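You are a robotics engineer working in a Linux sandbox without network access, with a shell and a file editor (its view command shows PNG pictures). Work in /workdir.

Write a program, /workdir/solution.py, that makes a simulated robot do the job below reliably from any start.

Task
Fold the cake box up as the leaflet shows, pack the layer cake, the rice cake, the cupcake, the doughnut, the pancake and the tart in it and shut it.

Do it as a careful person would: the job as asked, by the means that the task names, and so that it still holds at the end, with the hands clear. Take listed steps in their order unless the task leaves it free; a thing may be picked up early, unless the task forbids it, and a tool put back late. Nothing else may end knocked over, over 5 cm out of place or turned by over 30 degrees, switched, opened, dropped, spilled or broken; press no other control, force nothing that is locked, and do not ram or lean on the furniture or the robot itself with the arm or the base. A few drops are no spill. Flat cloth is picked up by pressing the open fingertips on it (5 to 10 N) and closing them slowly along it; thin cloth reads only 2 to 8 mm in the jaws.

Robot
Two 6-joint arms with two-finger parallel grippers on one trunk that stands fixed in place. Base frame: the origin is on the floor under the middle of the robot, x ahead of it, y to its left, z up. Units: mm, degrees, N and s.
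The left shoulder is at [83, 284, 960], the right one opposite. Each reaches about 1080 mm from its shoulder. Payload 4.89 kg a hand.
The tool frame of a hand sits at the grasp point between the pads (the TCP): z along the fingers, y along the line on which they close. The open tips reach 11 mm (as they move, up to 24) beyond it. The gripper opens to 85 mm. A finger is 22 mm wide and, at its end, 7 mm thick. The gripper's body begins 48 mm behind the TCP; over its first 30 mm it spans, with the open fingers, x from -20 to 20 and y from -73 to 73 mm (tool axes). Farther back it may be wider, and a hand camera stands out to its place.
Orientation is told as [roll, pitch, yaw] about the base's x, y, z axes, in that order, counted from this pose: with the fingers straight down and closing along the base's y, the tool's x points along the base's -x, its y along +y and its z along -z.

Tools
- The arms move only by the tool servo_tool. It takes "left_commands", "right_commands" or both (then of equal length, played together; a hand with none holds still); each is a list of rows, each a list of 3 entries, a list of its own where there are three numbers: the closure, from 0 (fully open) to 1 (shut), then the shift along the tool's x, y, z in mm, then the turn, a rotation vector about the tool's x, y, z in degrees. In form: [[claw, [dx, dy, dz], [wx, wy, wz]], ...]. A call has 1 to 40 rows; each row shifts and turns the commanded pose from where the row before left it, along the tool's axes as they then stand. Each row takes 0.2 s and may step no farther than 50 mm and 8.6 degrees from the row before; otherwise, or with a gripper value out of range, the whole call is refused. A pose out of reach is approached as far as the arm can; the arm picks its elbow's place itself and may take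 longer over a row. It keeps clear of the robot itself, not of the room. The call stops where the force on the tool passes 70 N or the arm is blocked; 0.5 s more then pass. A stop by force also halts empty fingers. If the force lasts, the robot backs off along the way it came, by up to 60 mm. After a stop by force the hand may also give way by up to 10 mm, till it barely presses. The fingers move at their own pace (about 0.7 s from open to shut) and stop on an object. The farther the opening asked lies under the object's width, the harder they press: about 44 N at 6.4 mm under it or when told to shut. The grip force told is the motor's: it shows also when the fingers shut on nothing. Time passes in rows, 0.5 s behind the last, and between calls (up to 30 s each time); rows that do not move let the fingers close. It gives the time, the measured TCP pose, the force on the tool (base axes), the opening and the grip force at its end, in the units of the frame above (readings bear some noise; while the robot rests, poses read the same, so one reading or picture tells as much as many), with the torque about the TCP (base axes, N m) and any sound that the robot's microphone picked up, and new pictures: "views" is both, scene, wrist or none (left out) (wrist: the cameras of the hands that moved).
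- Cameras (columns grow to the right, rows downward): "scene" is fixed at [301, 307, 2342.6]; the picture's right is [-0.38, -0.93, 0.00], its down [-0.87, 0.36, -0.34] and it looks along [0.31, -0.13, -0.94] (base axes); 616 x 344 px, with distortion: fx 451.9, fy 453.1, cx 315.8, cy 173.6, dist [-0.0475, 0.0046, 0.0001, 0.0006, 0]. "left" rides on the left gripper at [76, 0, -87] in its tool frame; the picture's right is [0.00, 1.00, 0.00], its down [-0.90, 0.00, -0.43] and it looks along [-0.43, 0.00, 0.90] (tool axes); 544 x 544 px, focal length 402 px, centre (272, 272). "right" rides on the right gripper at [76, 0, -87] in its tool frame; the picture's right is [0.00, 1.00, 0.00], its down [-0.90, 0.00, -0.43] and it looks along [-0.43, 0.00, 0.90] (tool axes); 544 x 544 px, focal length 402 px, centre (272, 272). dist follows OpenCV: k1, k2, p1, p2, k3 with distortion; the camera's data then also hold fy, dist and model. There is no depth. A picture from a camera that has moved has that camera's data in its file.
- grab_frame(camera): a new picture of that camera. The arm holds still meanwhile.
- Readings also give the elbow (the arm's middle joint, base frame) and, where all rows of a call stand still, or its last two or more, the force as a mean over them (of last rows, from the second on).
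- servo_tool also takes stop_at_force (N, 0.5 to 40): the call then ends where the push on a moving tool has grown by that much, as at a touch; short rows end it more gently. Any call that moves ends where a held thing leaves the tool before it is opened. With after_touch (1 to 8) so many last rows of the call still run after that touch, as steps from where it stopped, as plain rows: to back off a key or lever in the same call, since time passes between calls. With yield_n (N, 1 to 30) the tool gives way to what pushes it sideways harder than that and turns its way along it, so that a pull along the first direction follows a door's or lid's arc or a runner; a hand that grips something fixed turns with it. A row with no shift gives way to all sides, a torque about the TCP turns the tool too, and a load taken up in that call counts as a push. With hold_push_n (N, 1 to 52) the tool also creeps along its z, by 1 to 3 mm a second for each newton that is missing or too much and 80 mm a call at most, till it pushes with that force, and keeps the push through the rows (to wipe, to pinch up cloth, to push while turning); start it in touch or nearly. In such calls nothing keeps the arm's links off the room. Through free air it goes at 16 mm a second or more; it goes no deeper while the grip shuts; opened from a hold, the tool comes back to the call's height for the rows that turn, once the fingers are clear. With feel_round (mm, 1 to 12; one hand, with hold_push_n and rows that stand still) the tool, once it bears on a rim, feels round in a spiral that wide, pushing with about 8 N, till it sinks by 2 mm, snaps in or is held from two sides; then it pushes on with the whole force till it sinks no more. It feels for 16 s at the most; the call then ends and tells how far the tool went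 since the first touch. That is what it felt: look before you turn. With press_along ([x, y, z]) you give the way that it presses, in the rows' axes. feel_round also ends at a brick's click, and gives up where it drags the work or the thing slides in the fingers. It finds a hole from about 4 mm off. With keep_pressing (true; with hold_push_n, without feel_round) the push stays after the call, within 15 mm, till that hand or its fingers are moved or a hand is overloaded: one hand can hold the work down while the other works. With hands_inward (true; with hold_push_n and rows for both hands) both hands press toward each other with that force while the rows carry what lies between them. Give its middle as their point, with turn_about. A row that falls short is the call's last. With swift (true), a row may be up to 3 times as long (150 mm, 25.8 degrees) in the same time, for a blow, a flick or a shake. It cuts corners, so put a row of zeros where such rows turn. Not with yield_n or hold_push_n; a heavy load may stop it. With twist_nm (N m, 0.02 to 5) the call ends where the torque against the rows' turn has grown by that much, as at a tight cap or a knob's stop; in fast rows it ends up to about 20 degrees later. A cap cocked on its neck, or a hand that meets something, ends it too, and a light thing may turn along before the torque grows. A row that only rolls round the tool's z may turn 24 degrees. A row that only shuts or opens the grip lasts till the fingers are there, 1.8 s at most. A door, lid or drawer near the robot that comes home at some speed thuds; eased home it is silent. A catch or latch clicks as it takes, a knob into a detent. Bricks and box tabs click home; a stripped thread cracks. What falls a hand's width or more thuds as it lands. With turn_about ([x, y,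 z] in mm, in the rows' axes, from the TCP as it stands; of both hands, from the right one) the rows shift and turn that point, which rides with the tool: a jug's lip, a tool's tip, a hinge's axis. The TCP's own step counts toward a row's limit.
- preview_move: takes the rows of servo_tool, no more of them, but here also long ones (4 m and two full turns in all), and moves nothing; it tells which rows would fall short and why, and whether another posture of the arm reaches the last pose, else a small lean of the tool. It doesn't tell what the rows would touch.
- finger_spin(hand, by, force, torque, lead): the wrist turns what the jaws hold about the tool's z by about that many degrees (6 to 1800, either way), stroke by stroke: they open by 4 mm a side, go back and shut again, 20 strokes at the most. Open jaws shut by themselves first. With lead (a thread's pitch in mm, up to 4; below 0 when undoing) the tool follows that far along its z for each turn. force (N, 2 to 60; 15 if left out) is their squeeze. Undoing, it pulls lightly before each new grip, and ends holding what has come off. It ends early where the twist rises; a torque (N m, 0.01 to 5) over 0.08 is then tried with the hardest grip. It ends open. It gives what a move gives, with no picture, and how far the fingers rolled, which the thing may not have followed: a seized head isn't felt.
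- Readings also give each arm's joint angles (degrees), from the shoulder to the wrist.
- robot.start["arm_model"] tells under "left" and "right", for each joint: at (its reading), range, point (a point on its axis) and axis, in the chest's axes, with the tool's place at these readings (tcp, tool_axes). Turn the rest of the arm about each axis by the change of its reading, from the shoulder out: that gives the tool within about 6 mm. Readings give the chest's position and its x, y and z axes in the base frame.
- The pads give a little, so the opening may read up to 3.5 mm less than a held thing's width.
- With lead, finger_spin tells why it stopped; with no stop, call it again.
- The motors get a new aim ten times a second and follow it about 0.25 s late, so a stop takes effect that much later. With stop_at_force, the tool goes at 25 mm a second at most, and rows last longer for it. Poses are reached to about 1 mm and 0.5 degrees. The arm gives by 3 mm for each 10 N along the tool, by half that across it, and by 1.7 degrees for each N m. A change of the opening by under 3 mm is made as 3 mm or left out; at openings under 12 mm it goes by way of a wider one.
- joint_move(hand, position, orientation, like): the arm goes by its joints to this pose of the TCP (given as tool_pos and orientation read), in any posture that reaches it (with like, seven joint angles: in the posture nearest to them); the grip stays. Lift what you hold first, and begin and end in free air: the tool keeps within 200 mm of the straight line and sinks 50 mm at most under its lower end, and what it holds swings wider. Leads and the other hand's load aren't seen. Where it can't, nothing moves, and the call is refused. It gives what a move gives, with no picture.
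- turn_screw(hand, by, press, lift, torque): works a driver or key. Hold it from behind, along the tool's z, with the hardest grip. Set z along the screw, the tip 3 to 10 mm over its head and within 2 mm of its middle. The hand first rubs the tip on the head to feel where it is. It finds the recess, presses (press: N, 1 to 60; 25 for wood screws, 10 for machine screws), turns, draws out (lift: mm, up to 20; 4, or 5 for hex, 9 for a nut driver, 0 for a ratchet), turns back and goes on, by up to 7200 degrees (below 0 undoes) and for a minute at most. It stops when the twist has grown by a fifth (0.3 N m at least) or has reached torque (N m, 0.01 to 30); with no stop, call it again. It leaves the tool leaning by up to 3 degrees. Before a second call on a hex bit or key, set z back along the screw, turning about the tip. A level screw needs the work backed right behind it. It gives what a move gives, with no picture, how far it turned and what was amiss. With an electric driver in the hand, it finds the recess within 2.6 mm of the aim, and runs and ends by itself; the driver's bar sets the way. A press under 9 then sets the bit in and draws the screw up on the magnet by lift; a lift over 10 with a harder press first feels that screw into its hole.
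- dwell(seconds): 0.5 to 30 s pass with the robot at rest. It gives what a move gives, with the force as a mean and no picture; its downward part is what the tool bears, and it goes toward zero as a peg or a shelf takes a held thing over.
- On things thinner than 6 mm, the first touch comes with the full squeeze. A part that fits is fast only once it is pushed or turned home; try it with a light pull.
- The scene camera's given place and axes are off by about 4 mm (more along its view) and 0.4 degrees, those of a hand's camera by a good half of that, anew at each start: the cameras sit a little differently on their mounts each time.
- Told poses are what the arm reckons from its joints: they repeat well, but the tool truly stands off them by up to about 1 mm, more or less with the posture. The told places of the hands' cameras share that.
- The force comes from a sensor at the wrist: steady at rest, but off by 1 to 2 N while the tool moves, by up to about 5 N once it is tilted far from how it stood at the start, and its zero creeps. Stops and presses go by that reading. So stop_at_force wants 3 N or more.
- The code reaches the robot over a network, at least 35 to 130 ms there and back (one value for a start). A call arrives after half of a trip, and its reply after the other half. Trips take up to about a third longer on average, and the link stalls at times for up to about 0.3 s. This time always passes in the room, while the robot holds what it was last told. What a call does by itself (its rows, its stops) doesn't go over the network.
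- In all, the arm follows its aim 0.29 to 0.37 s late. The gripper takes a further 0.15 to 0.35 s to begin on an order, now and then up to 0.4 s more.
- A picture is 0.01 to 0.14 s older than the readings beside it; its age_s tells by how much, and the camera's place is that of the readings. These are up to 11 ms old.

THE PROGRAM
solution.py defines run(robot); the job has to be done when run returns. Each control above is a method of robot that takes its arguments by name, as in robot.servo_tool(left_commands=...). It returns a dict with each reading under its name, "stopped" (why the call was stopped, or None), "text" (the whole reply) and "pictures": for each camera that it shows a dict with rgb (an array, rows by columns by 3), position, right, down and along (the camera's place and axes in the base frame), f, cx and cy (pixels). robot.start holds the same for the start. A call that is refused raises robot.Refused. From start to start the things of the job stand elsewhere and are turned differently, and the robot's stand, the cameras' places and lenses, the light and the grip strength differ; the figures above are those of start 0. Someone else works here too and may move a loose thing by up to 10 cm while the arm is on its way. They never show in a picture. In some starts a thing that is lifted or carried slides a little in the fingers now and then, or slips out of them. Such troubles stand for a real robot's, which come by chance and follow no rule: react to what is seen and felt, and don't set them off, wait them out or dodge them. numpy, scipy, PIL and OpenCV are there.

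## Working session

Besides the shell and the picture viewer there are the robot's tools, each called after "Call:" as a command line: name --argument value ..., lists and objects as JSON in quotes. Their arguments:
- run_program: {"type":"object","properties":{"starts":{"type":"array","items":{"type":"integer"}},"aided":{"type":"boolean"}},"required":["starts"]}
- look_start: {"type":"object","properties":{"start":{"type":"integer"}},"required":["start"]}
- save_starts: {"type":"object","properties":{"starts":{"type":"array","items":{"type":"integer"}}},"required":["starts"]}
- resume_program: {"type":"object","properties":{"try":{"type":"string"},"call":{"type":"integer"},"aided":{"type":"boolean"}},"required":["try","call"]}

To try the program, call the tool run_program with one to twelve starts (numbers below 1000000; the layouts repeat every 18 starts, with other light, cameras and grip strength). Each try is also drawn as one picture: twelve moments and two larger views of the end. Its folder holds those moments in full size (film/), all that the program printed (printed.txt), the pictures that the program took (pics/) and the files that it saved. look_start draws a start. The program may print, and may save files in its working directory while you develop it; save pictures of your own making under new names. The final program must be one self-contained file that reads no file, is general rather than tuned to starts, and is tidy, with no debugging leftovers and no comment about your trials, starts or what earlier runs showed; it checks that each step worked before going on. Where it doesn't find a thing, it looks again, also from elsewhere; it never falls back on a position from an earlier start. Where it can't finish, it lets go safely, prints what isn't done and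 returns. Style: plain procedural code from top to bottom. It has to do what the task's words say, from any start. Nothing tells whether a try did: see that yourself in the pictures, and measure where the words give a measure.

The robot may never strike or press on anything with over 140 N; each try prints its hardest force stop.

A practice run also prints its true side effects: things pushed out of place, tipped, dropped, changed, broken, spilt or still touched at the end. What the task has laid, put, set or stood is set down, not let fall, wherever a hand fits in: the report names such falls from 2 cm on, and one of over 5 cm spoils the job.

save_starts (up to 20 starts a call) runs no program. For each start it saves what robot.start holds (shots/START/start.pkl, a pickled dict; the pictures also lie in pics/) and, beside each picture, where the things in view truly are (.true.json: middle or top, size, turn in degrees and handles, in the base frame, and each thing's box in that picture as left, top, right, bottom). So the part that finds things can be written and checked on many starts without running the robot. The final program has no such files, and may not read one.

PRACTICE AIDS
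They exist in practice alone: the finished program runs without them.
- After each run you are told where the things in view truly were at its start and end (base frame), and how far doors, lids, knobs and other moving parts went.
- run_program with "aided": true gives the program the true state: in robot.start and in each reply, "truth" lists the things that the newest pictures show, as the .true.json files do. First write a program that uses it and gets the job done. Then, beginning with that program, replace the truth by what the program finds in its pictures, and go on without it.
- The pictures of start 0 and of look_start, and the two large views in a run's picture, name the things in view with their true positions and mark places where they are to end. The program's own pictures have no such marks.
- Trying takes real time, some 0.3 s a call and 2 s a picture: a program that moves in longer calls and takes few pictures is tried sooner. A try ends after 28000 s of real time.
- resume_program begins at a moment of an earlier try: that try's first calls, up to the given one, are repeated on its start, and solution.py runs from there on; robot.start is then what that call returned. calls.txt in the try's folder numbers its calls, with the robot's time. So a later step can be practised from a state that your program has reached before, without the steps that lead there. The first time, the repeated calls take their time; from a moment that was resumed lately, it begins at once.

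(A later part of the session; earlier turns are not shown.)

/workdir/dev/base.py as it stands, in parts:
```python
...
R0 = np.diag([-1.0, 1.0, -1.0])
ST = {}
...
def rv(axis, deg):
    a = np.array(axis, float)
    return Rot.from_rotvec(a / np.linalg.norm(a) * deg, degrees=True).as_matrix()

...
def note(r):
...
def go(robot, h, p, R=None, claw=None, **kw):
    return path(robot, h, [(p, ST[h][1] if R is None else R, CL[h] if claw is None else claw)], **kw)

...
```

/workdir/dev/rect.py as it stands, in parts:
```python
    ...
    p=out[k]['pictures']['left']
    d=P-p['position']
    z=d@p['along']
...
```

View /tmp/a.png

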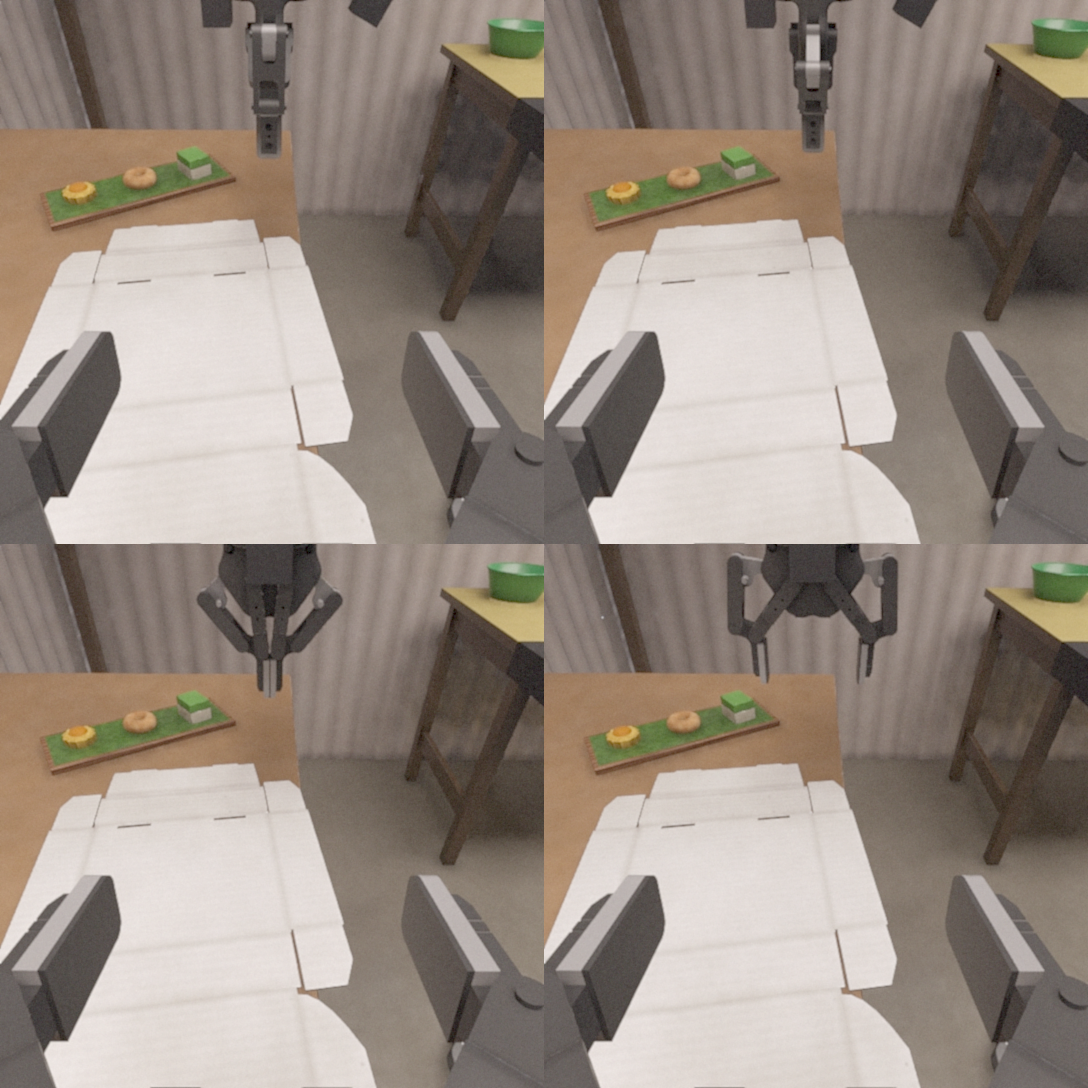

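```bash
cd /workdir; cat dev/base.py > solution.py; cat >> solution.py <<'EOF'

def run(robot):
    note(robot.start)
    out = []
    go(robot, 'left', [640, 190, 950], rv([1,0,0], -115) @ rv([0,0,1], 90) @ R0)
    for yaw, cl in ((0, 1), (90, 1), (90, 0.5), (90, 0)):
        r = go(robot, 'right', [640, -100, 810], rv([0,0,1], yaw) @ R0, cl)
        r = go(robot, 'right', [640, -100, 810], rv([0,0,1], yaw) @ R0, cl)
        g = robot.grab_frame(camera='left')
        out.append((g['pictures']['left'], ST['right']))
    pickle.dump(out, open('hand.pkl', 'wb'))
    print(g.keys())
    print(robot.preview_move(right_commands=[[0, [0, 200, 0], [0, 0, 0]], [0, [0, 60, -100], [0, 0, 0]]]))
EOF
```

```text
(no output)
```

Call:
resume_program --try "runs/008_start0" --call 16

```text
start 0: the program ran to its end; ended at 48 s after 14 calls; force stops 0; side effects: none; picture: runs/009_start0/film.png
truly, at the start (base frame, mm): cake box middle [842.0, 8.0, 741.0], turned 17.0 degrees; layer cake middle [879.0, 631.0, 765.0], turned 155.0 degrees; cake box inside top [841.0, 10.0, 743.0], turned 17.0 degrees; rice cake middle [758.0, -331.0, 765.0], turned -52.0 degrees; cupcake middle [831.0, 561.0, 767.0], turned 143.0 degrees; doughnut middle [833.0, -290.0, 760.0], turned -64.0 degrees; pancake middle [782.0, 491.0, 761.0], turned 158.0 degrees; tart middle [908.0, -250.0, 761.0], turned -49.0 degrees; cake box lid flap middle [751.0, 297.0, 741.0], turned to 0.0 degrees (shut 90.0, open 0.0); cake box left lid wing middle [674.0, 175.0, 741.0], turned to 0.0 degrees (shut 90.0, open 0.0); cake box lid middle [780.0, 205.0, 741.0], turned to 0.0 degrees (shut 90.0, open 0.0); leaf board middle [831.0, 561.0, 745.0], turned 148.0 degrees; cake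 box right lid wing middle [885.0, 241.0, 741.0], turned to 0.0 degrees (shut 90.0, open 0.0); cake box left back ear middle [695.0, 72.0, 741.0], turned to 0.0 degrees (shut 90.0, open 0.0); cake box back wall middle [810.0, 109.0, 741.0], turned to -0.0 degrees (shut 90.0, open 0.0)
truly, at the end (base frame, mm): cake box middle [727.0, -13.0, 742.0], turned 8.0 degrees; layer cake middle [879.0, 631.0, 765.0], turned 155.0 degrees; cake box inside top [727.0, -11.0, 743.0], turned 8.0 degrees; rice cake middle [758.0, -331.0, 765.0], turned -52.0 degrees; cupcake middle [831.0, 561.0, 767.0], turned 143.0 degrees; doughnut middle [833.0, -290.0, 760.0], turned -64.0 degrees; tart middle [908.0, -250.0, 761.0], turned -49.0 degrees; cake box left front ear middle [622.0, -135.0, 742.0], turned to 0.0 degrees (shut 90.0, open 0.0); cake box left side middle [607.0, -29.0, 742.0], turned to 0.0 degrees (shut 90.0, open 0.0); cake box front wall middle [741.0, -117.0, 742.0], turned to 0.0 degrees (shut 90.0, open 0.0); cake box wall top middle [745.0, -145.0, 742.0], turned to 0.0 degrees (shut 90.0, open 0.0); cake box inner wall middle [749.0, -171.0, 742.0], turned to 0.0 degrees (shut 90.0, open 0.0); cake box left back ear middle [593.0, 75.0, 742.0], turned to 0.0 degrees (shut 90.0, open 0.0); cake box left lid wing middle [589.0, 180.0, 742.0], turned to 0.0 degrees (shut 90.0, open 0.0); cake box lid middle [699.0, 192.0, 741.0], turned to -0.0 degrees (shut 90.0, open 0.0); cake box back wall middle [713.0, 92.0, 742.0], turned to -0.0 degrees (shut 90.0, open 0.0)
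truly, parts that move: cake box lid flap turns from 90 (shut) to 0 (open) degrees: 0 at the start, 0 to 0 on the way, -0 at the end; cake box left lid wing turns from 90 (shut) to 0 (open) degrees: 0 at the start, 0 to 0 on the way, 0 at the end; cake box lid turns from 90 (shut) to 0 (open) degrees: 0 at the start, 0 to 0 on the way, -0 at the end; cake box right lid wing turns from 90 (shut) to 0 (open) degrees: 0 at the start, 0 to 0 on the way, 0 at the end; cake box left back ear turns from 90 (shut) to 0 (open) degrees: 0 at the start, 0 to 0 on the way, 0 at the end; cake box back wall turns from 90 (shut) to 0 (open) degrees: -0 at the start, -0 to -0 on the way, -0 at the end; cake box right back ear turns from 90 (shut) to 0 (open) degrees: 0 at the start, 0 to 0 on the way, 0 at the end; cake box left side turns from 90 (shut) to 0 (open) degrees: 0 at the start, 0 to 0 on the way, 0 at the end
   ! taken
dict_keys(['stopped', 'text', 'taken', 'pictures'])
{'stopped': None, 'text': 'every row is in reach', 'every row is in reach': '', 'pictures': {}}
```

```bash
cd /workdir; cat > dev/handrect.py <<'EOF'
import pickle,numpy as np,cv2,glob
out=pickle.load(open(sorted(glob.glob('runs/*/hand.pkl'))[-1],'rb'))
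s=1.7
ims=[]
for k,(p,(t,R)) in enumerate(out):
    a=np.arange(-110,110,1/s);z=np.arange(-330,40,1/s)
    A,Z=np.meshgrid(a,z)
    P=t+A[...,None]*R[:,0 if k==0 else 1]+Z[...,None]*R[:,2]
    d=P-p['position']
    zz=d@p['along']
    u=d@p['right']/zz*p['f']+p['cx'];v=d@p['down']/zz*p['f']+p['cy']
    im=cv2.remap((255*(p['rgb']/255)**0.55).astype('u1'),u.astype('f4')-0.5,v.astype('f4')-0.5,cv2.INTER_CUBIC)
    for x in range(-100,110,20):
        cv2.line(im,(int((x+110)*s),im.shape[0]-10),(int((x+110)*s),im.shape[0]),(0,255,0))
        if x%40==0: cv2.putText(im,str(x),(int((x+110)*s)-10,im.shape[0]-12),0,0.35,(0,255,0))
    for y in range(-320,40,20):
        cv2.line(im,(0,int((y+330)*s)),(10,int((y+330)*s)),(0,255,0)); cv2.putText(im,str(y),(12,int((y+330)*s)+4),0,0.35,(0,255,0))
    ims.append(im)
cv2.imwrite('/tmp/a.png',np.hstack(ims)[...,::-1])
EOF
python3 dev/handrect.py
```

```text
(no output)
```

View /tmp/a.png

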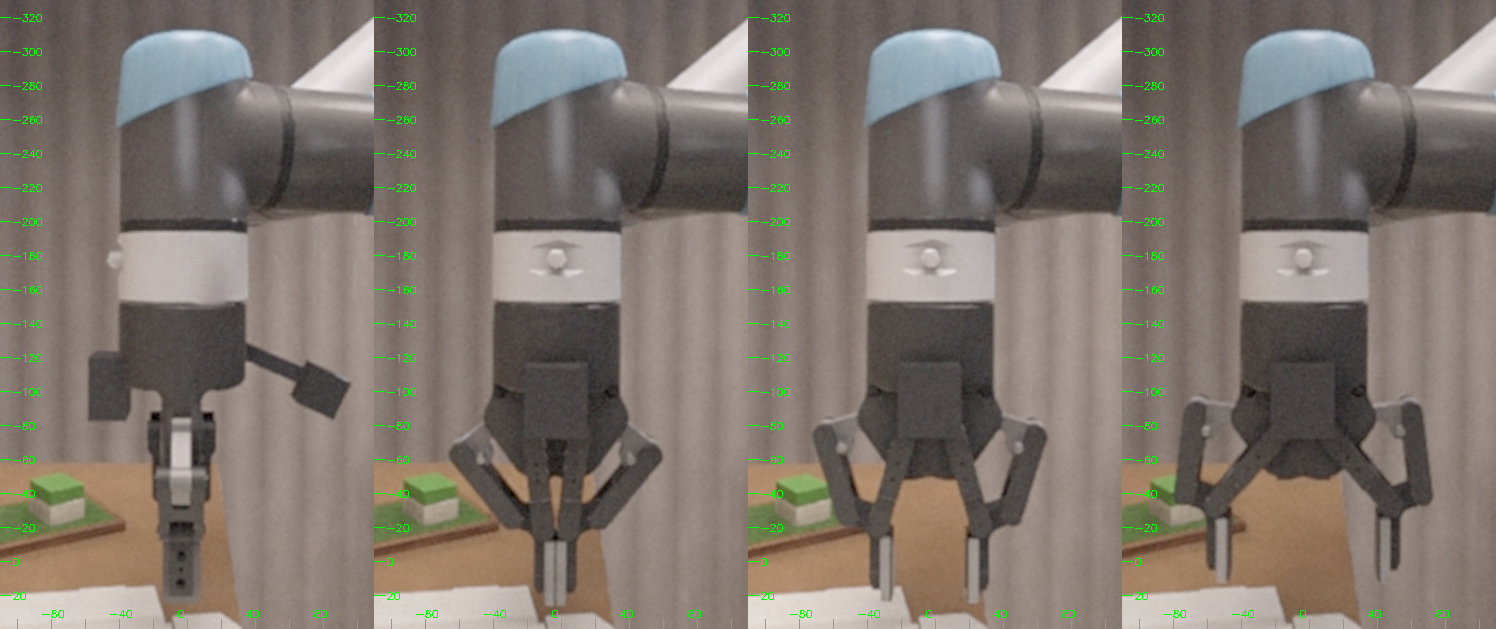

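```bash
cd /workdir
cat > dev/lay.py <<'EOF'
import json,pickle,numpy as np,cv2
ims=[]
for i in range(18):
    T={t['name']:t for t in json.load(open(f'shots/{i}/pics/000_scene.true.json'))['things']}
    for c in ['left','right']:
        for t in json.load(open(f'shots/{i}/pics/000_{c}.true.json'))['things']: T.setdefault(t['name'],t)
    p=pickle.load(open(f'shots/{i}/start.pkl','rb'))['pictures']['scene']
    s=1 if abs(T['cake box']['yaw'])<90 else -1
    xs=np.arange(1200,480,-3.);ys=np.arange(800,-800,-3.)
    Y,X=np.meshgrid(ys,xs)
    d=np.stack([X,Y*s,0*X+740],-1)-p['position'];z=d@p['along'];a=d@p['right']/z;b=d@p['down']/z
    r2=a*a+b*b;k=p.get('dist',np.zeros(5));g=1+k[0]*r2+k[1]*r2*r2
    im=cv2.remap(p['rgb'],(a*g*p['f']+p['cx']-.5).astype('f4'),(b*g*p.get('fy',p['f'])+p['cy']-.5).astype('f4'),cv2.INTER_LINEAR)
    cv2.line(im,(0,200),(533,200),(0,255,0),1);cv2.putText(im,str(i),(5,20),0,0.7,(255,255,0),2)
    ims.append(im)
    o=[]
    for m,e in (('cupcake','layer cake'),('doughnut','tart')):
        c=np.array(T[m]['centre'][:2]);u=np.array(T[e]['centre'][:2])-c;u/=np.linalg.norm(u);v=np.array([-u[1],u[0]])
        P=np.array([c+u*a+v*b for a in np.linspace(-135,135,28) for b in (-50,50)]);P[:,1]*=s
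        Q=P[P[:,0]<700+150]
        o.append((round(P[np.abs(P[:,1]).argmin(),1]),round(Q[np.abs(Q[:,1]).argmin(),1]) if len(Q) else None))
    o.sort()
    print(i,s,T['cake box']['centre'][0],T['cake box']['centre'][1]*s,(s*T['cake box']['yaw']+90)%180-90,o)
cv2.imwrite('/tmp/a.png',np.vstack([np.hstack(ims[i:i+3]) for i in range(0,18,3)])[...,::-1])
EOF
python3 dev/lay.py
```

```text
0 1 842.0 8.0 17.0 [(-182, -225), (421, 421)]
1 -1 784.0 -136.0 11.0 [(-343, -366), (240, 262)]
2 -1 838.0 -115.0 26.0 [(-357, -357), (211, 211)]
3 -1 738.0 48.0 4.0 [(-241, -279), (361, 413)]
4 -1 738.0 -53.0 9.0 [(-356, -356), (296, 296)]
5 1 788.0 -121.0 10.0 [(-382, -382), (213, 244)]
6 -1 767.0 -5.0 -19.0 [(-346, -353), (311, 311)]
7 -1 763.0 -57.0 -21.0 [(-271, -271), (317, 392)]
8 -1 846.0 -41.0 24.0 [(-293, -293), (280, 284)]
9 -1 801.0 -7.0 22.0 [(-338, -338), (289, 297)]
10 1 794.0 93.0 23.0 [(-228, -228), (387, 463)]
11 1 819.0 -74.0 5.0 [(-340, -340), (226, 264)]
12 -1 768.0 -37.0 -1.0 [(-280, -280), (432, 432)]
13 -1 810.0 118.0 5.0 [(-225, -225), (472, 556)]
14 -1 818.0 -131.0 10.0 [(-348, -348), (229, 301)]
15 -1 772.0 -45.0 -19.0 [(-386, -386), (264, 264)]
16 1 822.0 -41.0 7.0 [(-253, -411), (348, 379)]
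17 -1 831.0 -92.0 4.0 [(-386, -386), (314, 320)]
```

View /tmp/a.png

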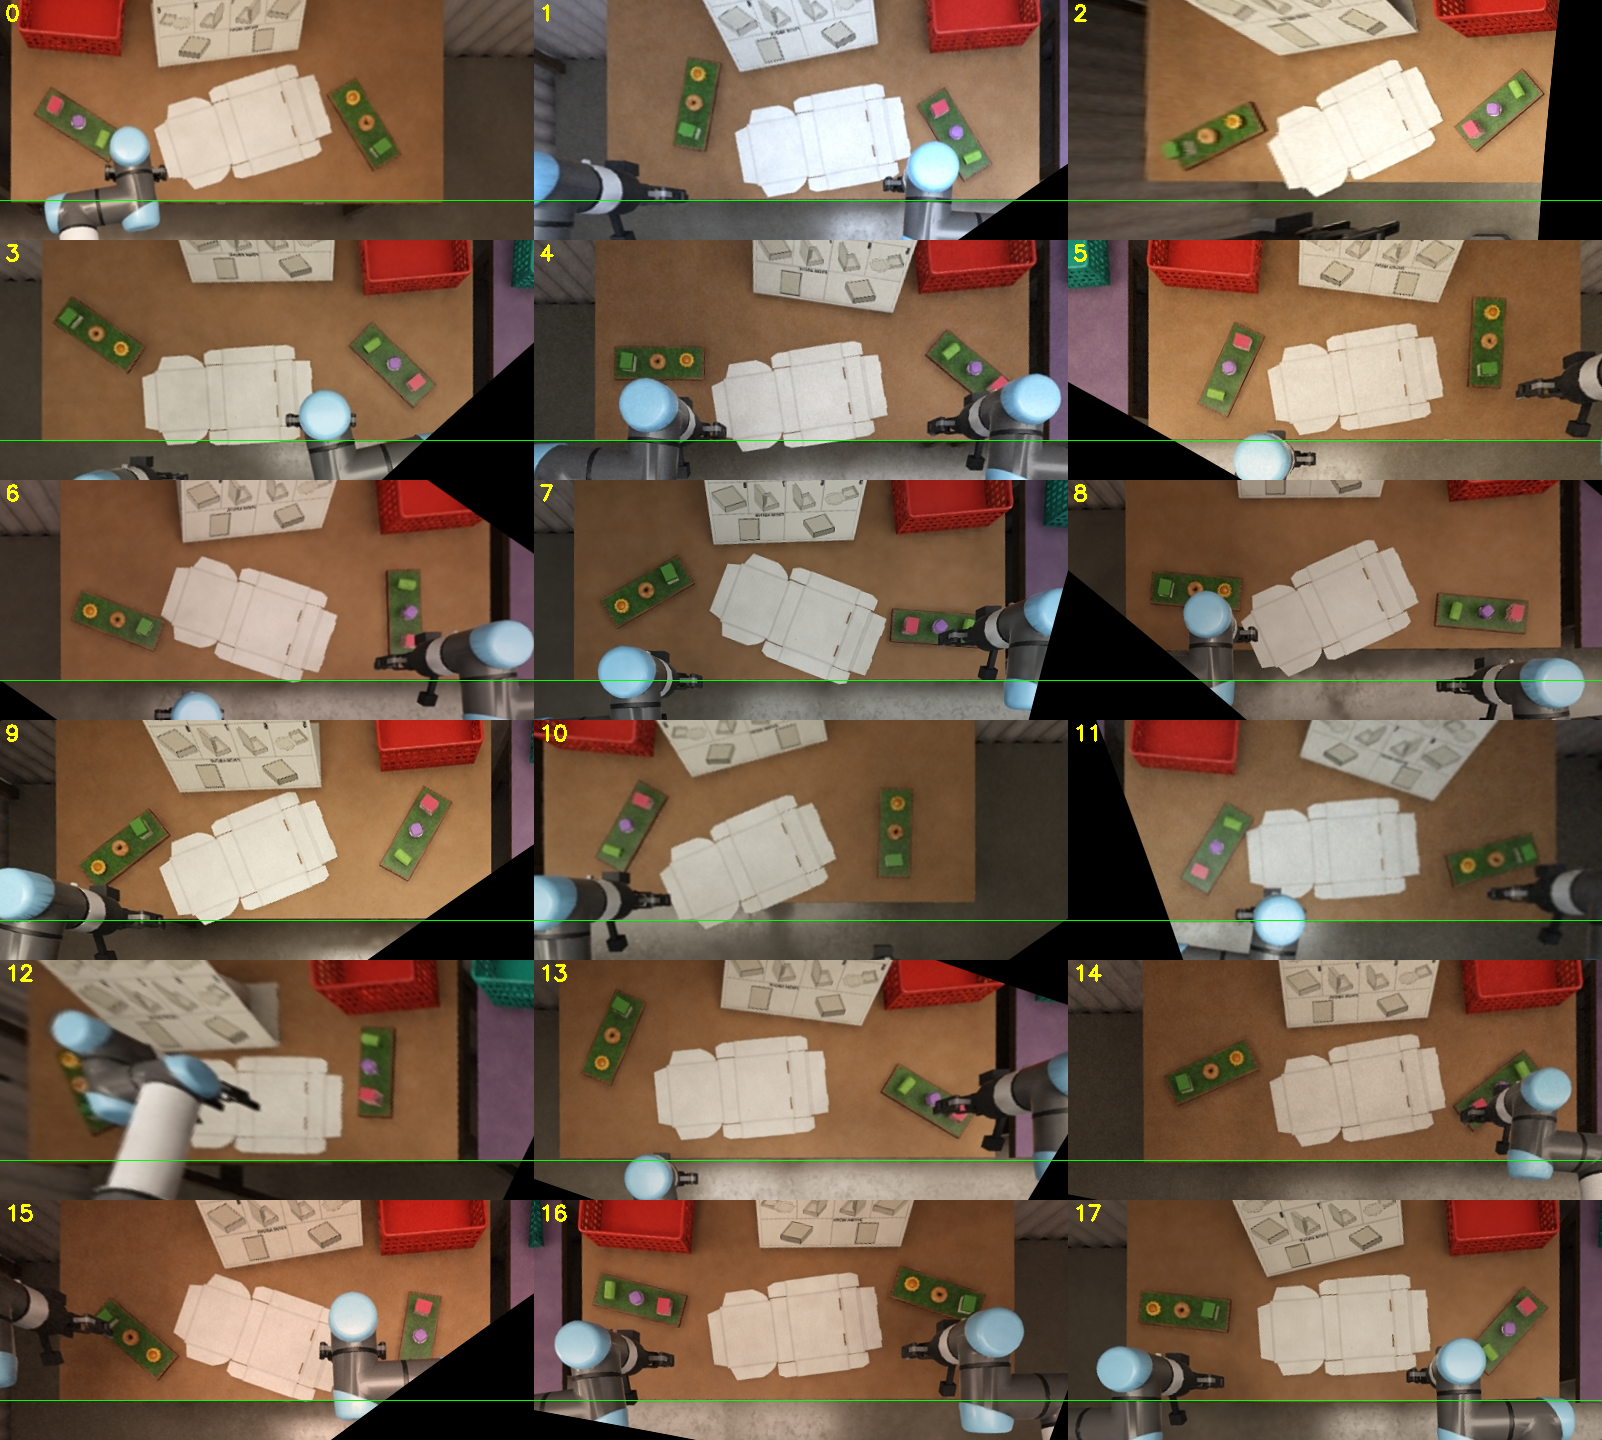

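```bash
cd /workdir
cat > dev/lib.py <<'EOF'
import numpy as np, cv2, pickle
from scipy.spatial.transform import Rotation as Rot
np.set_printoptions(precision=1, suppress=True, linewidth=200)

TABLE = 740.0
DOWN = np.diag([-1.0, 1.0, -1.0])
X, Y, Z = np.eye(3)
S = {'side': 1, 'box': None, 'robot': None}
POSE, FORCE, GAP, ASKED = {}, {}, {}, {'F': 85.0, 'L': 85.0}
TR = {}

def turn(axis, deg):
    return Rot.from_rotvec(np.asarray(axis, float) * deg, degrees=True).as_matrix()

def sin(a): return np.sin(np.radians(a))
def cos(a): return np.cos(np.radians(a))

def arm(hand):
    return 'right' if (hand == 'F') == (S['side'] > 0) else 'left'

def note(r):
    m = np.array([1.0, S['side'], 1.0])
    for hand in 'FL':
        a = arm(hand)
        if a + '_tool_pos' in r:
            R = Rot.from_euler('xyz', r[a + '_orientation'], degrees=True).as_matrix() @ DOWN
            POSE[hand] = (m * r[a + '_tool_pos'], m[:, None] * R * m)
            FORCE[hand] = m * r[a + '_wrist_force']
            GAP[hand] = r[a + '_opening']
    for t in r.get('truth') or []:
        TR[t['name'].replace('cake box ', '')] = t
    for l in r['text'].split('\n'):
        if not l.startswith(('stopped in row', 'left_', 'right_', 'clock', 'chest', 'left joints', 'right joints', 'taken')) or (l.startswith('stopped') and 'as was asked' not in l):
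            print('   !', l[:200])
    S['last'] = r
    return r

def tip_length(gap):
    return np.interp(gap, [0, 10, 21, 32, 42.5, 53, 64.4, 75, 85.3], [23.7, 24.1, 24.1, 23.5, 22.4, 20.5, 17.9, 14.8, 11.0])

def rows_of(start, ways, step, swing):
    (p0, Ra), rows, s = start, [], S['side']
    for p1, Rb, gap in ways:
        w = Rot.from_matrix(Ra.T @ Rb).as_rotvec(degrees=True)
        n = int(max(1, np.ceil(np.linalg.norm(p1 - p0) / step), np.ceil(np.linalg.norm(w) / swing)))
        for i in range(n):
            d = (Ra @ turn(w, i / n)).T @ (p1 - p0) / n
            rows.append([float(np.clip(1 - gap / 85.3, 0, 1)), (d * [1, s, 1]).tolist(), (w / n * [s, 1, s]).tolist()])
        p0, Ra = p1, Rb
    return rows

def move(ways, step=40, swing=8, views='none', **options):
    rows = {h: rows_of(POSE[h], w, step, swing) for h, w in ways.items()}
    n = max(map(len, rows.values()))
    for h in rows:
        rows[h] += [[rows[h][-1][0], [0, 0, 0], [0, 0, 0]]] * (n - len(rows[h]))
        ASKED[h] = ways[h][-1][2]
    for i in range(0, n, 40):
        r = note(S['robot'].servo_tool(**{arm(h) + '_commands': rows[h][i:i + 40] for h in rows}, views=views if i + 40 >= n else 'none', **options))
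        if r['stopped']:
            break
    return r

def at(tip, R, gap, box=None):
    x, y, yaw = box if box is not None else S['box']
    B = turn(Z, yaw)
    return (np.array([x, y, TABLE]) + B @ (np.asarray(tip, float) - R[:, 2] * tip_length(gap)), B @ R, gap)

def tip_of(hand):
    x, y, yaw = S['box']
    p, R = POSE[hand]
    return turn(Z, -yaw) @ (p + R[:, 2] * tip_length(ASKED[hand]) - [x, y, TABLE])

def here(hand, shift=(0, 0, 0), gap=None):
    return (POSE[hand][0] + shift, POSE[hand][1], ASKED[hand] if gap is None else gap)

def show(hand, tag=''):
    print(tag, hand, 'tip', tip_of(hand), 'F', turn(Z, -S['box'][2]) @ FORCE[hand], 'gap', GAP[hand], S['last'].get(arm(hand) + '_gripper_force'), 't', S['last'].get('clock'))

def angles(tag='', cam='scene'):
    r = note(S['robot'].grab_frame(camera=cam))
    b = [t for t in r['truth'] if t['name'] == 'cake box']
    sh = lambda n: ''.join(w[0] for w in n.split()[2:]) if len(n.split()) > 4 else n[9:].replace(' ', '_')
    print('  ', tag, ' '.join('%s=%.0f' % (sh(t['name']), t['now']) for t in r['truth'] if 'now' in t and abs(t['now']) > 0.5), [(t['centre'], t['yaw'], t['tilt']) for t in b])

def true_box():
    b = TR['cake box']
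    S['side'] = 1 if abs(b['yaw']) < 90 else -1
    S['box'] = np.array([b['centre'][0], b['centre'][1] * S['side'], (S['side'] * b['yaw'] + 90) % 180 - 90], float)

def begin(robot):
    S['robot'] = robot
    note(robot.start)
    if 'cake box' not in TR:
        note(robot.grab_frame(camera='scene'))
    true_box()
    note(robot.start)
    for h in 'FL':
        ASKED[h] = GAP[h] if GAP[h] > 2 else 0
EOF
cat > dev/steps.py <<'EOF'

END = {'F': -1, 'L': 1}

def leaning(hand, lean, spin=0):
    return turn(X, -END[hand] * lean) @ turn(Z, -END[hand] * spin) @ DOWN

def slide(goal):
    spots = {'F': (-20, -60), 'L': (-20, 220)}
    R = {h: leaning(h, 15) for h in 'FL'}
    move({h: [at((*spots[h], 120), R[h], 0), at((*spots[h], 12), R[h], 0)] for h in 'FL'})
    z = {}
    for h in 'FL':
        move({h: [at((*spots[h], -2), R[h], 0)]}, step=3, stop_at_force=4)
        z[h] = tip_of(h)[2] - 2.5
    start = S['box']
    n = int(max(np.linalg.norm(goal[:2] - start[:2]) / 10, abs(goal[2] - start[2]) / 2, 1))
    move({h: [at((*spots[h], z[h]), R[h], 0, start + (goal - start) * k) for k in [0, 0, *np.linspace(0, 1, n + 1)]] for h in 'FL'})
    show('F', 'slid'); show('L')
    S['box'] = goal
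    move({h: [here(h, (0, 0, 10)), here(h, (0, 0, 120))] for h in 'FL'})

def hold(hand, x, y, lean=30, push=35):
    R = leaning(hand, lean, 90)
    move({hand: [at((x, y, 110), R, 30), at((x, y, 20), R, 30)]})
    move({hand: [at((x, y, 2), R, 30)]}, step=3, stop_at_force=4)
    move({hand: [here(hand)] * 6}, hold_push_n=push, keep_pressing=True, press_along=((POSE[hand][1].T @ -Z) * [1, S['side'], 1]).tolist())
    show(hand, 'hold')

def let_go(hand):
    move({hand: [here(hand, (0, 0, 12)), here(hand, (0, 0, 110))]})

def fold(hand, hinge, out, length, final, R, gap=30, face=11):
    hinge, out = np.array([*hinge, 0.0]), np.array([*out, 0.0])
    outside = hinge + out * (length + face + 6)
    move({hand: [at(outside + 110 * Z, R, gap), at(outside + 6 * Z, R, gap)]})
    move({hand: [at(outside - 2 * Z, R, gap)]}, step=2, stop_at_force=4)
    low = tip_of(hand)[2] + 0.3
    move({hand: [at(outside - 12 * out + low * Z, R, gap)]}, step=1, stop_at_force=4)
    miss = (tip_of(hand) - hinge) @ out - length - face
    print('edge miss %.1f low %.1f' % (miss, low))
    hinge = hinge + out * miss

    def arc(a):
        lap = np.interp(a, [0, 30, 80], [0, 0, 9])
        press = np.interp(a, [0, 25, 60], [2.8, 2.8, 1.0])
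        if a <= 90:
            return at(hinge + out * (length * cos(a) + 1.5 * sin(a) + face - press) + Z * (low + length * sin(a) - lap), R, gap)
        r = length - 10
        return at(hinge + out * (r * cos(a) + 1.5 * sin(a) + face - press) + Z * (1.5 + r * sin(a) - 1.5 * cos(a)), R, gap)

    move({hand: [arc(a) for a in [0, 0, *range(2, 26, 3), 25, 25]]}); show(hand, '25')
    move({hand: [arc(a) for a in [*np.arange(30, final, 6), final, final]]}); show(hand, 'final'); angles()
    move({hand: [arc(a) for a in np.linspace(final, final - 65, 6)] + [at(hinge + out * (length * 0.4 + face) + 110 * Z, R, gap)]}); angles()

def fold_ear(hand, sx, sy, final, R=DOWN):
    def spot(a, z=14, off=0):
        d = np.array([-sx * sin(a), sy * cos(a), 0])
        n = np.array([sx * cos(a), sy * sin(a), 0])
        reach = max(11 * abs(n[0]) + 7 * abs(n[1]), 8 * abs(n[0]) + 13 * abs(n[1]))
        return at(np.array([sx * 96.5, sy * 78.2, z]) + 36 * d + (1.5 + reach + off) * n, R, 0)
    move({hand: [spot(0, 110, 20), spot(0, 14, 20)]})
    move({hand: [spot(a) for a in [*range(0, final, 10), final, final]]}); show(hand, 'ear'); angles()
    move({hand: [spot(a) for a in np.linspace(final, 70, 6)] + [spot(70, 110)]}); angles()

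def sides_and_ears():
    hold('L', 0, 25)
    for sx in (-1, 1):
        fold('F', (sx * 96.5, -25), (sx, 0), 48.2, 137, DOWN)
    for sx in (1, -1):
        fold_ear('F', sx, -1, 140)
    let_go('L')
    move({'L': [at((0, 200, 120), DOWN, 0)]})
    hold('F', 0, -10)
    for sx in (1, -1):
        fold_ear('L', sx, 1, 140)
    let_go('F')
    move({'F': [at((0, -200, 120), DOWN, 0)]})
EOF
cat dev/lib.py dev/steps.py > solution.py; cat >> solution.py <<'EOF'

def run(robot):
    begin(robot)
    slide(np.array([715., 15, 0])); angles('slid')
    true_box()
    move({'F': [at((0, -200, 120), DOWN, 0)]})
    sides_and_ears()
    angles('end')
EOF
```

```text
(no output)
```

Call:
run_program --starts '[0]' --aided true

```text
start 0: the program ran to its end; ended at 114 s after 55 calls; force stops 0; side effects: none; picture: runs/010_start0/film.png
truly, at the start (base frame, mm): cake box middle [842.0, 8.0, 741.0], turned 17.0 degrees; layer cake middle [879.0, 631.0, 765.0], turned 155.0 degrees; cake box inside top [841.0, 10.0, 743.0], turned 17.0 degrees; rice cake middle [758.0, -331.0, 765.0], turned -52.0 degrees; cupcake middle [831.0, 561.0, 767.0], turned 143.0 degrees; doughnut middle [833.0, -290.0, 760.0], turned -64.0 degrees; pancake middle [782.0, 491.0, 761.0], turned 158.0 degrees; tart middle [908.0, -250.0, 761.0], turned -49.0 degrees; cake box lid flap middle [751.0, 297.0, 741.0], turned to 0.0 degrees (shut 90.0, open 0.0); cake box left lid wing middle [674.0, 175.0, 741.0], turned to 0.0 degrees (shut 90.0, open 0.0); cake box lid middle [780.0, 205.0, 741.0], turned to 0.0 degrees (shut 90.0, open 0.0); leaf board middle [831.0, 561.0, 745.0], turned 148.0 degrees; cake box right lid wing middle [885.0, 241.0, 741.0], turned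 to 0.0 degrees (shut 90.0, open 0.0); cake box left back ear middle [695.0, 72.0, 741.0], turned to 0.0 degrees (shut 90.0, open 0.0); cake box back wall middle [810.0, 109.0, 741.0], turned to -0.0 degrees (shut 90.0, open 0.0)
truly, at the end (base frame, mm): cake box middle [753.0, 16.0, 742.0], turned 7.0 degrees; layer cake middle [879.0, 631.0, 765.0], turned 155.0 degrees; rice cake middle [758.0, -331.0, 765.0], turned -52.0 degrees; cupcake middle [831.0, 561.0, 767.0], turned 143.0 degrees; doughnut middle [833.0, -290.0, 760.0], turned -64.0 degrees; pancake middle [782.0, 491.0, 761.0], turned 158.0 degrees; tart middle [908.0, -250.0, 761.0], turned -49.0 degrees; cake box left back ear middle [620.0, 105.0, 742.0], turned to 0.0 degrees (shut 90.0, open 0.0); cake box inner wall middle [774.0, -142.0, 742.0], turned to -0.0 degrees (shut 90.0, open 0.0); cake box back wall middle [739.0, 121.0, 742.0], turned to 0.0 degrees (shut 90.0, open 0.0); cake box wall top middle [770.0, -116.0, 742.0], turned to -0.0 degrees (shut 90.0, open 0.0); cake box front wall middle [767.0, -89.0, 742.0], turned to 0.0 degrees (shut 90.0, open 0.0); cake box left lid wing middle [616.0, 210.0, 742.0], turned to 0.0 degrees (shut 90.0, open 0.0); cake box left side middle [633.0, 1.0, 742.0], turned to 0.0 degrees (shut 90.0, open 0.0); cake box lid middle [726.0, 221.0, 742.0], turned to -0.0 degrees (shut 90.0, open 0.0); leaf board middle [833.0, -290.0, 745.0], turned -59.0 degrees
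truly, parts that move: cake box lid flap turns from 90 (shut) to 0 (open) degrees: 0 at the start, 0 to 0 on the way, 0 at the end; cake box left lid wing turns from 90 (shut) to 0 (open) degrees: 0 at the start, 0 to 0 on the way, 0 at the end; cake box lid turns from 90 (shut) to 0 (open) degrees: 0 at the start, 0 to 0 on the way, -0 at the end; cake box right lid wing turns from 90 (shut) to 0 (open) degrees: 0 at the start, 0 to 0 on the way, 0 at the end; cake box left back ear turns from 90 (shut) to 0 (open) degrees: 0 at the start, 0 to 0 on the way, 0 at the end; cake box back wall turns from 90 (shut) to 0 (open) degrees: -0 at the start, -0 to -0 on the way, 0 at the end; cake box front wall turns from 90 (shut) to 0 (open) degrees: -0 at the start, -0 to -0 on the way, 0 at the end; cake box wall top turns from 90 (shut) to 0 (open) degrees: -0 at the start, -0 to -0 on the way, -0 at the end
slid F tip [-155.5   -8.2    3.9] F [ 1.8 -1.8  6.2] gap 0.0 34.6 t 12.0
 L tip [-73.2 259.4   3.5] F [ 2.9 -0.7  5.1] gap 0.0 34.4 t 12.0
   slid  [([751.0, 16.0, 742.0], 8.0, 0)]
hold L tip [ 1.3 24.6  7.4] F [-5.6  0.7 36.4] gap 31.7 5.5 t 22.4
edge miss -0.6 low 0.3
25 F tip [-148.3  -24.2   20.3] F [ 0.6 -0.1  0.1] gap 29.9 0.1 t 33.2
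final F tip [-79.  -25.2  29.2] F [ 0.8  0.2 -0.2] gap 29.9 0.0 t 37.9
     [([752.0, 16.0, 741.0], 8.0, 0)]
     [([752.0, 16.0, 741.0], 8.0, 0)]
   ! right hand out of reach, approached as far as the arm can: row 7 (row 7: joint 3 at its end (1 is at the shoulder); short by 13.0 mm and 0.0 degrees)
   ! right hand out of reach, approached as far as the arm can: row 10 (row 10: joint 3 at its end (1 is at the shoulder); short by 3.0 mm and 0.0 degrees)
   ! right hand out of reach, approached as far as the arm can: row 9 (row 9: joint 3 at its end (1 is at the shoulder); short by 3.0 mm and 0.0 degrees)
edge miss -24.0 low 79.1
   ! right hand out of reach, approached as far as the arm can: row 1 (row 1: joint 3 at its end (1 is at the shoulder); short by 7.0 mm and 3.0 degrees)
25 F tip [131.7 -30.6  77.4] F [0.4 0.1 0.1] gap 29.9 0.0 t 55.2
   ! right hand out of reach, approached as far as the arm can: row 1 (row 1: joint 3 at its end (1 is at the shoulder); short by 18.0 mm and 2.0 degrees)
final F tip [127.4 -28.7  86.3] F [0.9 0.2 0. ] gap 29.9 0.0 t 56.1
     [([752.0, 16.0, 741.0], 8.0, 0)]
     [([752.0, 16.0, 741.0], 8.0, 0)]
ear F tip [ 61.  -60.3  14.3] F [1.  0.4 0.6] gap 0.0 35.9 t 65.0
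     [([752.0, 16.0, 741.0], 8.0, 0)]
     [([752.0, 16.0, 741.0], 8.0, 0)]
ear F tip [-60.9 -61.3  14.3] F [ 0.4 -0.2  0.1] gap 0.0 35.6 t 74.0
     [([752.0, 16.0, 741.0], 8.0, 0)]
     [([752.0, 16.0, 741.0], 7.0, 0)]
   ! stopped in row 4 (left hand): the held thing left the tool; the commanded pose is now the measured one
hold F tip [-0.2 -9.8  7.6] F [-13.1  -1.9  36.3] gap 31.7 10.6 t 90.3
ear L tip [60.5 60.7 14.3] F [ 0.1 -0.  -0.1] gap 0.0 35.5 t 97.2
     [([753.0, 16.0, 741.0], 7.0, 0)]
     [([753.0, 16.0, 741.0], 7.0, 0)]
ear L tip [-61.8  60.5  13.8] F [ 0.3 -0.6 -0.2] gap 0.0 34.9 t 106.4
     [([753.0, 16.0, 741.0], 7.0, 0)]
     [([753.0, 16.0, 741.0], 7.0, 0)]
   ! stopped in row 4 (right hand): the held thing left the tool; the commanded pose is now the measured one
   end  [([753.0, 16.0, 742.0], 7.0, 0)]
```

```bash
cd /workdir; python3 - <<'EOF'
s=open('dev/lib.py').read()
s=s.replace("""        if r['stopped']:
            break
    return r
""","""        if r['stopped']:
            break
    if r['stopped'] and 'left the tool' in r['stopped']:
        return move({h: w[-1:] for h, w in ways.items()}, step, swing, views, **options)
    return r
""")
open('dev/lib.py','w').write(s)
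EOF
cat dev/lib.py dev/steps.py > solution.py; cat >> solution.py <<'EOF'

def rub(tag, R, gap, d):
    p = np.array([-30., -110, 0])
    move({'F': [at(p + 60 * Z, R, gap), at(p + 16 * Z, R, gap)]})
    move({'F': [at(p, R, gap)]}, step=3, stop_at_force=4)
    t = tip_of('F') - 3 * Z
    move({'F': [at(t, R, gap)] * 3}); show('F', tag)
    for k in (6, 12):
        move({'F': [at(t + np.array(d) * k, R, gap)]}, step=1); show('F', '   ')
    move({'F': [here('F', (0, 0, 40))]})

def run(robot):
    begin(robot)
    ASKED['L'] = 30
    rub('vert 30 x', DOWN, 30, X)
    rub('vert 0 x', DOWN, 0, X)
    rub('vert 30 y', DOWN, 30, -Y)
    rub('lean15 closed', leaning('F', 15), 0, X)
    rub('lean15 spun', leaning('F', 15, 90), 30, X)
    # pad lift
    R = turn(Y, -8) @ turn(Z, 90) @ DOWN
    gap = 42
    out = -X
    pad = lambda p: at(np.array(p) + turn(Y, -8) @ X * gap / 2, R, gap)
    move({'F': [pad((-152, -25, 100)), pad((-152, -25, 6))]})
    move({'F': [pad((-152, -25, -2))]}, step=2, stop_at_force=4); show('F', 'table')
    low = tip_of('F')[2] - sin(8) * gap / 2 + 0.3
    move({'F': [pad((-140, -25, low))]}, step=1, stop_at_force=4); show('F', 'edge')
    e = tip_of('F')[0] - cos(8) * gap / 2
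    arc = lambda a: pad((e + 2 + 48 * (1 - cos(a)), -25, low + 48 * sin(a)))
    move({'F': [arc(0)] * 3}); show('F', 'pre')
    for a in (6, 12, 18, 24, 36):
        move({'F': [arc(a - 4), arc(a - 2)] + [arc(a)] * 3}); show('F', a); angles()
EOF
```

```text
(no output)
```

Call:
resume_program --try "runs/010_start0" --call 10 --aided true

```text
start 0: the program ran to its end; ended at 98 s after 46 calls; force stops 0; side effects: kuih box is still touched; picture: runs/011_start0/film.png
truly, at the start (base frame, mm): cake box middle [842.0, 8.0, 741.0], turned 17.0 degrees; layer cake middle [879.0, 631.0, 765.0], turned 155.0 degrees; cake box inside top [841.0, 10.0, 743.0], turned 17.0 degrees; rice cake middle [758.0, -331.0, 765.0], turned -52.0 degrees; cupcake middle [831.0, 561.0, 767.0], turned 143.0 degrees; doughnut middle [833.0, -290.0, 760.0], turned -64.0 degrees; pancake middle [782.0, 491.0, 761.0], turned 158.0 degrees; tart middle [908.0, -250.0, 761.0], turned -49.0 degrees; cake box lid flap middle [751.0, 297.0, 741.0], turned to 0.0 degrees (shut 90.0, open 0.0); cake box left lid wing middle [674.0, 175.0, 741.0], turned to 0.0 degrees (shut 90.0, open 0.0); cake box lid middle [780.0, 205.0, 741.0], turned to 0.0 degrees (shut 90.0, open 0.0); leaf board middle [831.0, 561.0, 745.0], turned 148.0 degrees; cake box right lid wing middle [885.0, 241.0, 741.0], turned to 0.0 degrees (shut 90.0, open 0.0); cake box left back ear middle [695.0, 72.0, 741.0], turned to 0.0 degrees (shut 90.0, open 0.0); cake box back wall middle [810.0, 109.0, 741.0], turned to -0.0 degrees (shut 90.0, open 0.0)
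truly, at the end (base frame, mm): cake box middle [753.0, 16.0, 741.0], turned 7.0 degrees; layer cake middle [879.0, 631.0, 765.0], turned 155.0 degrees; cake box inside top [753.0, 18.0, 743.0], turned 7.0 degrees; rice cake middle [758.0, -331.0, 765.0], turned -52.0 degrees; cupcake middle [831.0, 561.0, 767.0], turned 143.0 degrees; doughnut middle [833.0, -290.0, 760.0], turned -64.0 degrees; pancake middle [782.0, 491.0, 761.0], turned 158.0 degrees; tart middle [908.0, -250.0, 761.0], turned -49.0 degrees; cake box left side middle [634.0, 1.0, 742.0], turned to 0.0 degrees (shut 90.0, open 0.0); cake box back wall middle [739.0, 121.0, 741.0], turned to 0.0 degrees (shut 90.0, open 0.0); cake box left front ear middle [648.0, -106.0, 742.0], turned to 0.0 degrees (shut 90.0, open 0.0); cake box right side middle [873.0, 32.0, 742.0], turned to 0.0 degrees (shut 90.0, open 0.0); cake box right back ear middle [859.0, 136.0, 742.0], turned to 0.0 degrees (shut 90.0, open 0.0); cake box left back ear middle [620.0, 105.0, 742.0], turned to 0.0 degrees (shut 90.0, open 0.0); cake box front wall middle [767.0, -89.0, 741.0], turned to -0.0 degrees (shut 90.0, open 0.0); cake box wall top middle [770.0, -116.0, 742.0], turned to 0.2 degrees (shut 90.0, open 0.0)
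truly, parts that move: cake box lid flap turns from 90 (shut) to 0 (open) degrees: 0 at the start, 0 to 0 on the way, 0 at the end; cake box left lid wing turns from 90 (shut) to 0 (open) degrees: 0 at the start, 0 to 0 on the way, 0 at the end; cake box lid turns from 90 (shut) to 0 (open) degrees: 0 at the start, 0 to 0 on the way, -0 at the end; cake box right lid wing turns from 90 (shut) to 0 (open) degrees: 0 at the start, 0 to 0 on the way, 0 at the end; cake box left back ear turns from 90 (shut) to 0 (open) degrees: 0 at the start, 0 to 0 on the way, 0 at the end; cake box back wall turns from 90 (shut) to 0 (open) degrees: -0 at the start, -0 to -0 on the way, 0 at the end; cake box front wall turns from 90 (shut) to 0 (open) degrees: -0 at the start, -0 to -0 on the way, -0 at the end; cake box wall top turns from 90 (shut) to 0 (open) degrees: -0 at the start, -0 to 0.2 on the way, 0.2 at the end
vert 30 x F tip [ -29.6 -110.4    2.8] F [-0.8 -2.1  6.9] gap 29.9 0.5 t 28.4
    F tip [ -24.2 -109.9    2.5] F [-7.7 -1.4 13.4] gap 30.2 1.9 t 30.6
    F tip [ -18.9 -110.3    2.6] F [-10.5   0.7  18.5] gap 30.2 2.1 t 32.9
vert 0 x F tip [ -30.  -110.3    2.9] F [-0.5  0.5  7.7] gap 0.0 33.8 t 39.1
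    F tip [ -24.6 -109.4    2.8] F [-6.4 -0.2 13.2] gap 0.0 33.9 t 41.4
    F tip [ -17.9 -109.4    2.8] F [-8.6  1.1 17.3] gap 0.0 33.7 t 43.8
vert 30 y F tip [ -29.5 -110.5    2.7] F [-1.3 -1.1  7.2] gap 29.9 0.9 t 49.4
    F tip [ -29.3 -113.1    2.6] F [-0.5  6.4 10. ] gap 31.0 2.5 t 51.5
    F tip [ -28.6 -120.2    2.4] F [ 0.3 11.1 16.6] gap 31.3 5.0 t 54.3
   ! stopped in row 1 (right hand): the held thing left the tool; the commanded pose is now the measured one
lean15 closed F tip [ -29.4 -109.5    3.6] F [ 0.5 -0.4  4.2] gap 0.0 35.2 t 61.0
    F tip [ -25.4 -109.7    3.5] F [-6.4 -0.6 10.2] gap 0.0 35.3 t 63.1
    F tip [ -19.  -109.4    3.2] F [-9.  -0.1 16.3] gap 0.0 35.5 t 65.4
lean15 spun F tip [ -29.5 -110.     5.8] F [-0.1  0.2  6.4] gap 29.9 0.0 t 73.2
    F tip [ -25.4 -109.9    4.9] F [-8.1 -0.8 13.1] gap 31.3 3.6 t 75.3
    F tip [ -17.6 -110.1    4.8] F [-10.3   0.1  17.2] gap 31.3 5.3 t 77.6
   ! stopped in row 1 (right hand): the held thing left the tool; the commanded pose is now the measured one
table F tip [-131.3  -25.     3.5] F [0.5 0.8 1.8] gap 42.1 0.2 t 83.6
edge F tip [-121.9  -25.2    3.6] F [1.1 0.2 0.6] gap 42.1 0.1 t 87.1
pre F tip [-121.2  -24.9    3.7] F [-4.1 -2.3 -0.1] gap 42.5 1.9 t 88.4
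6 F tip [-120.5  -25.     7. ] F [-7.3 -2.  -2. ] gap 42.8 3.9 t 90.3
    left_side=4 [([753.0, 16.0, 741.0], 7.0, 0)]
12 F tip [-119.1  -25.    13.3] F [-7.7 -0.2 -2.5] gap 42.8 4.2 t 92.1
    left_side=12 [([753.0, 16.0, 741.0], 7.0, 0)]
18 F tip [-114.9  -25.3   20.5] F [ 1.   0.3 -0.4] gap 42.1 0.0 t 94.0
     [([753.0, 16.0, 741.0], 7.0, 0)]
24 F tip [-115.7  -24.3   23.6] F [ 0.9 -0.3 -1. ] gap 42.1 0.1 t 95.8
     [([753.0, 16.0, 741.0], 7.0, 0)]
36 F tip [-110.4  -25.4   32. ] F [ 0.6 -0.2 -1. ] gap 42.1 0.0 t 97.6
     [([753.0, 16.0, 741.0], 7.0, 0)]
```

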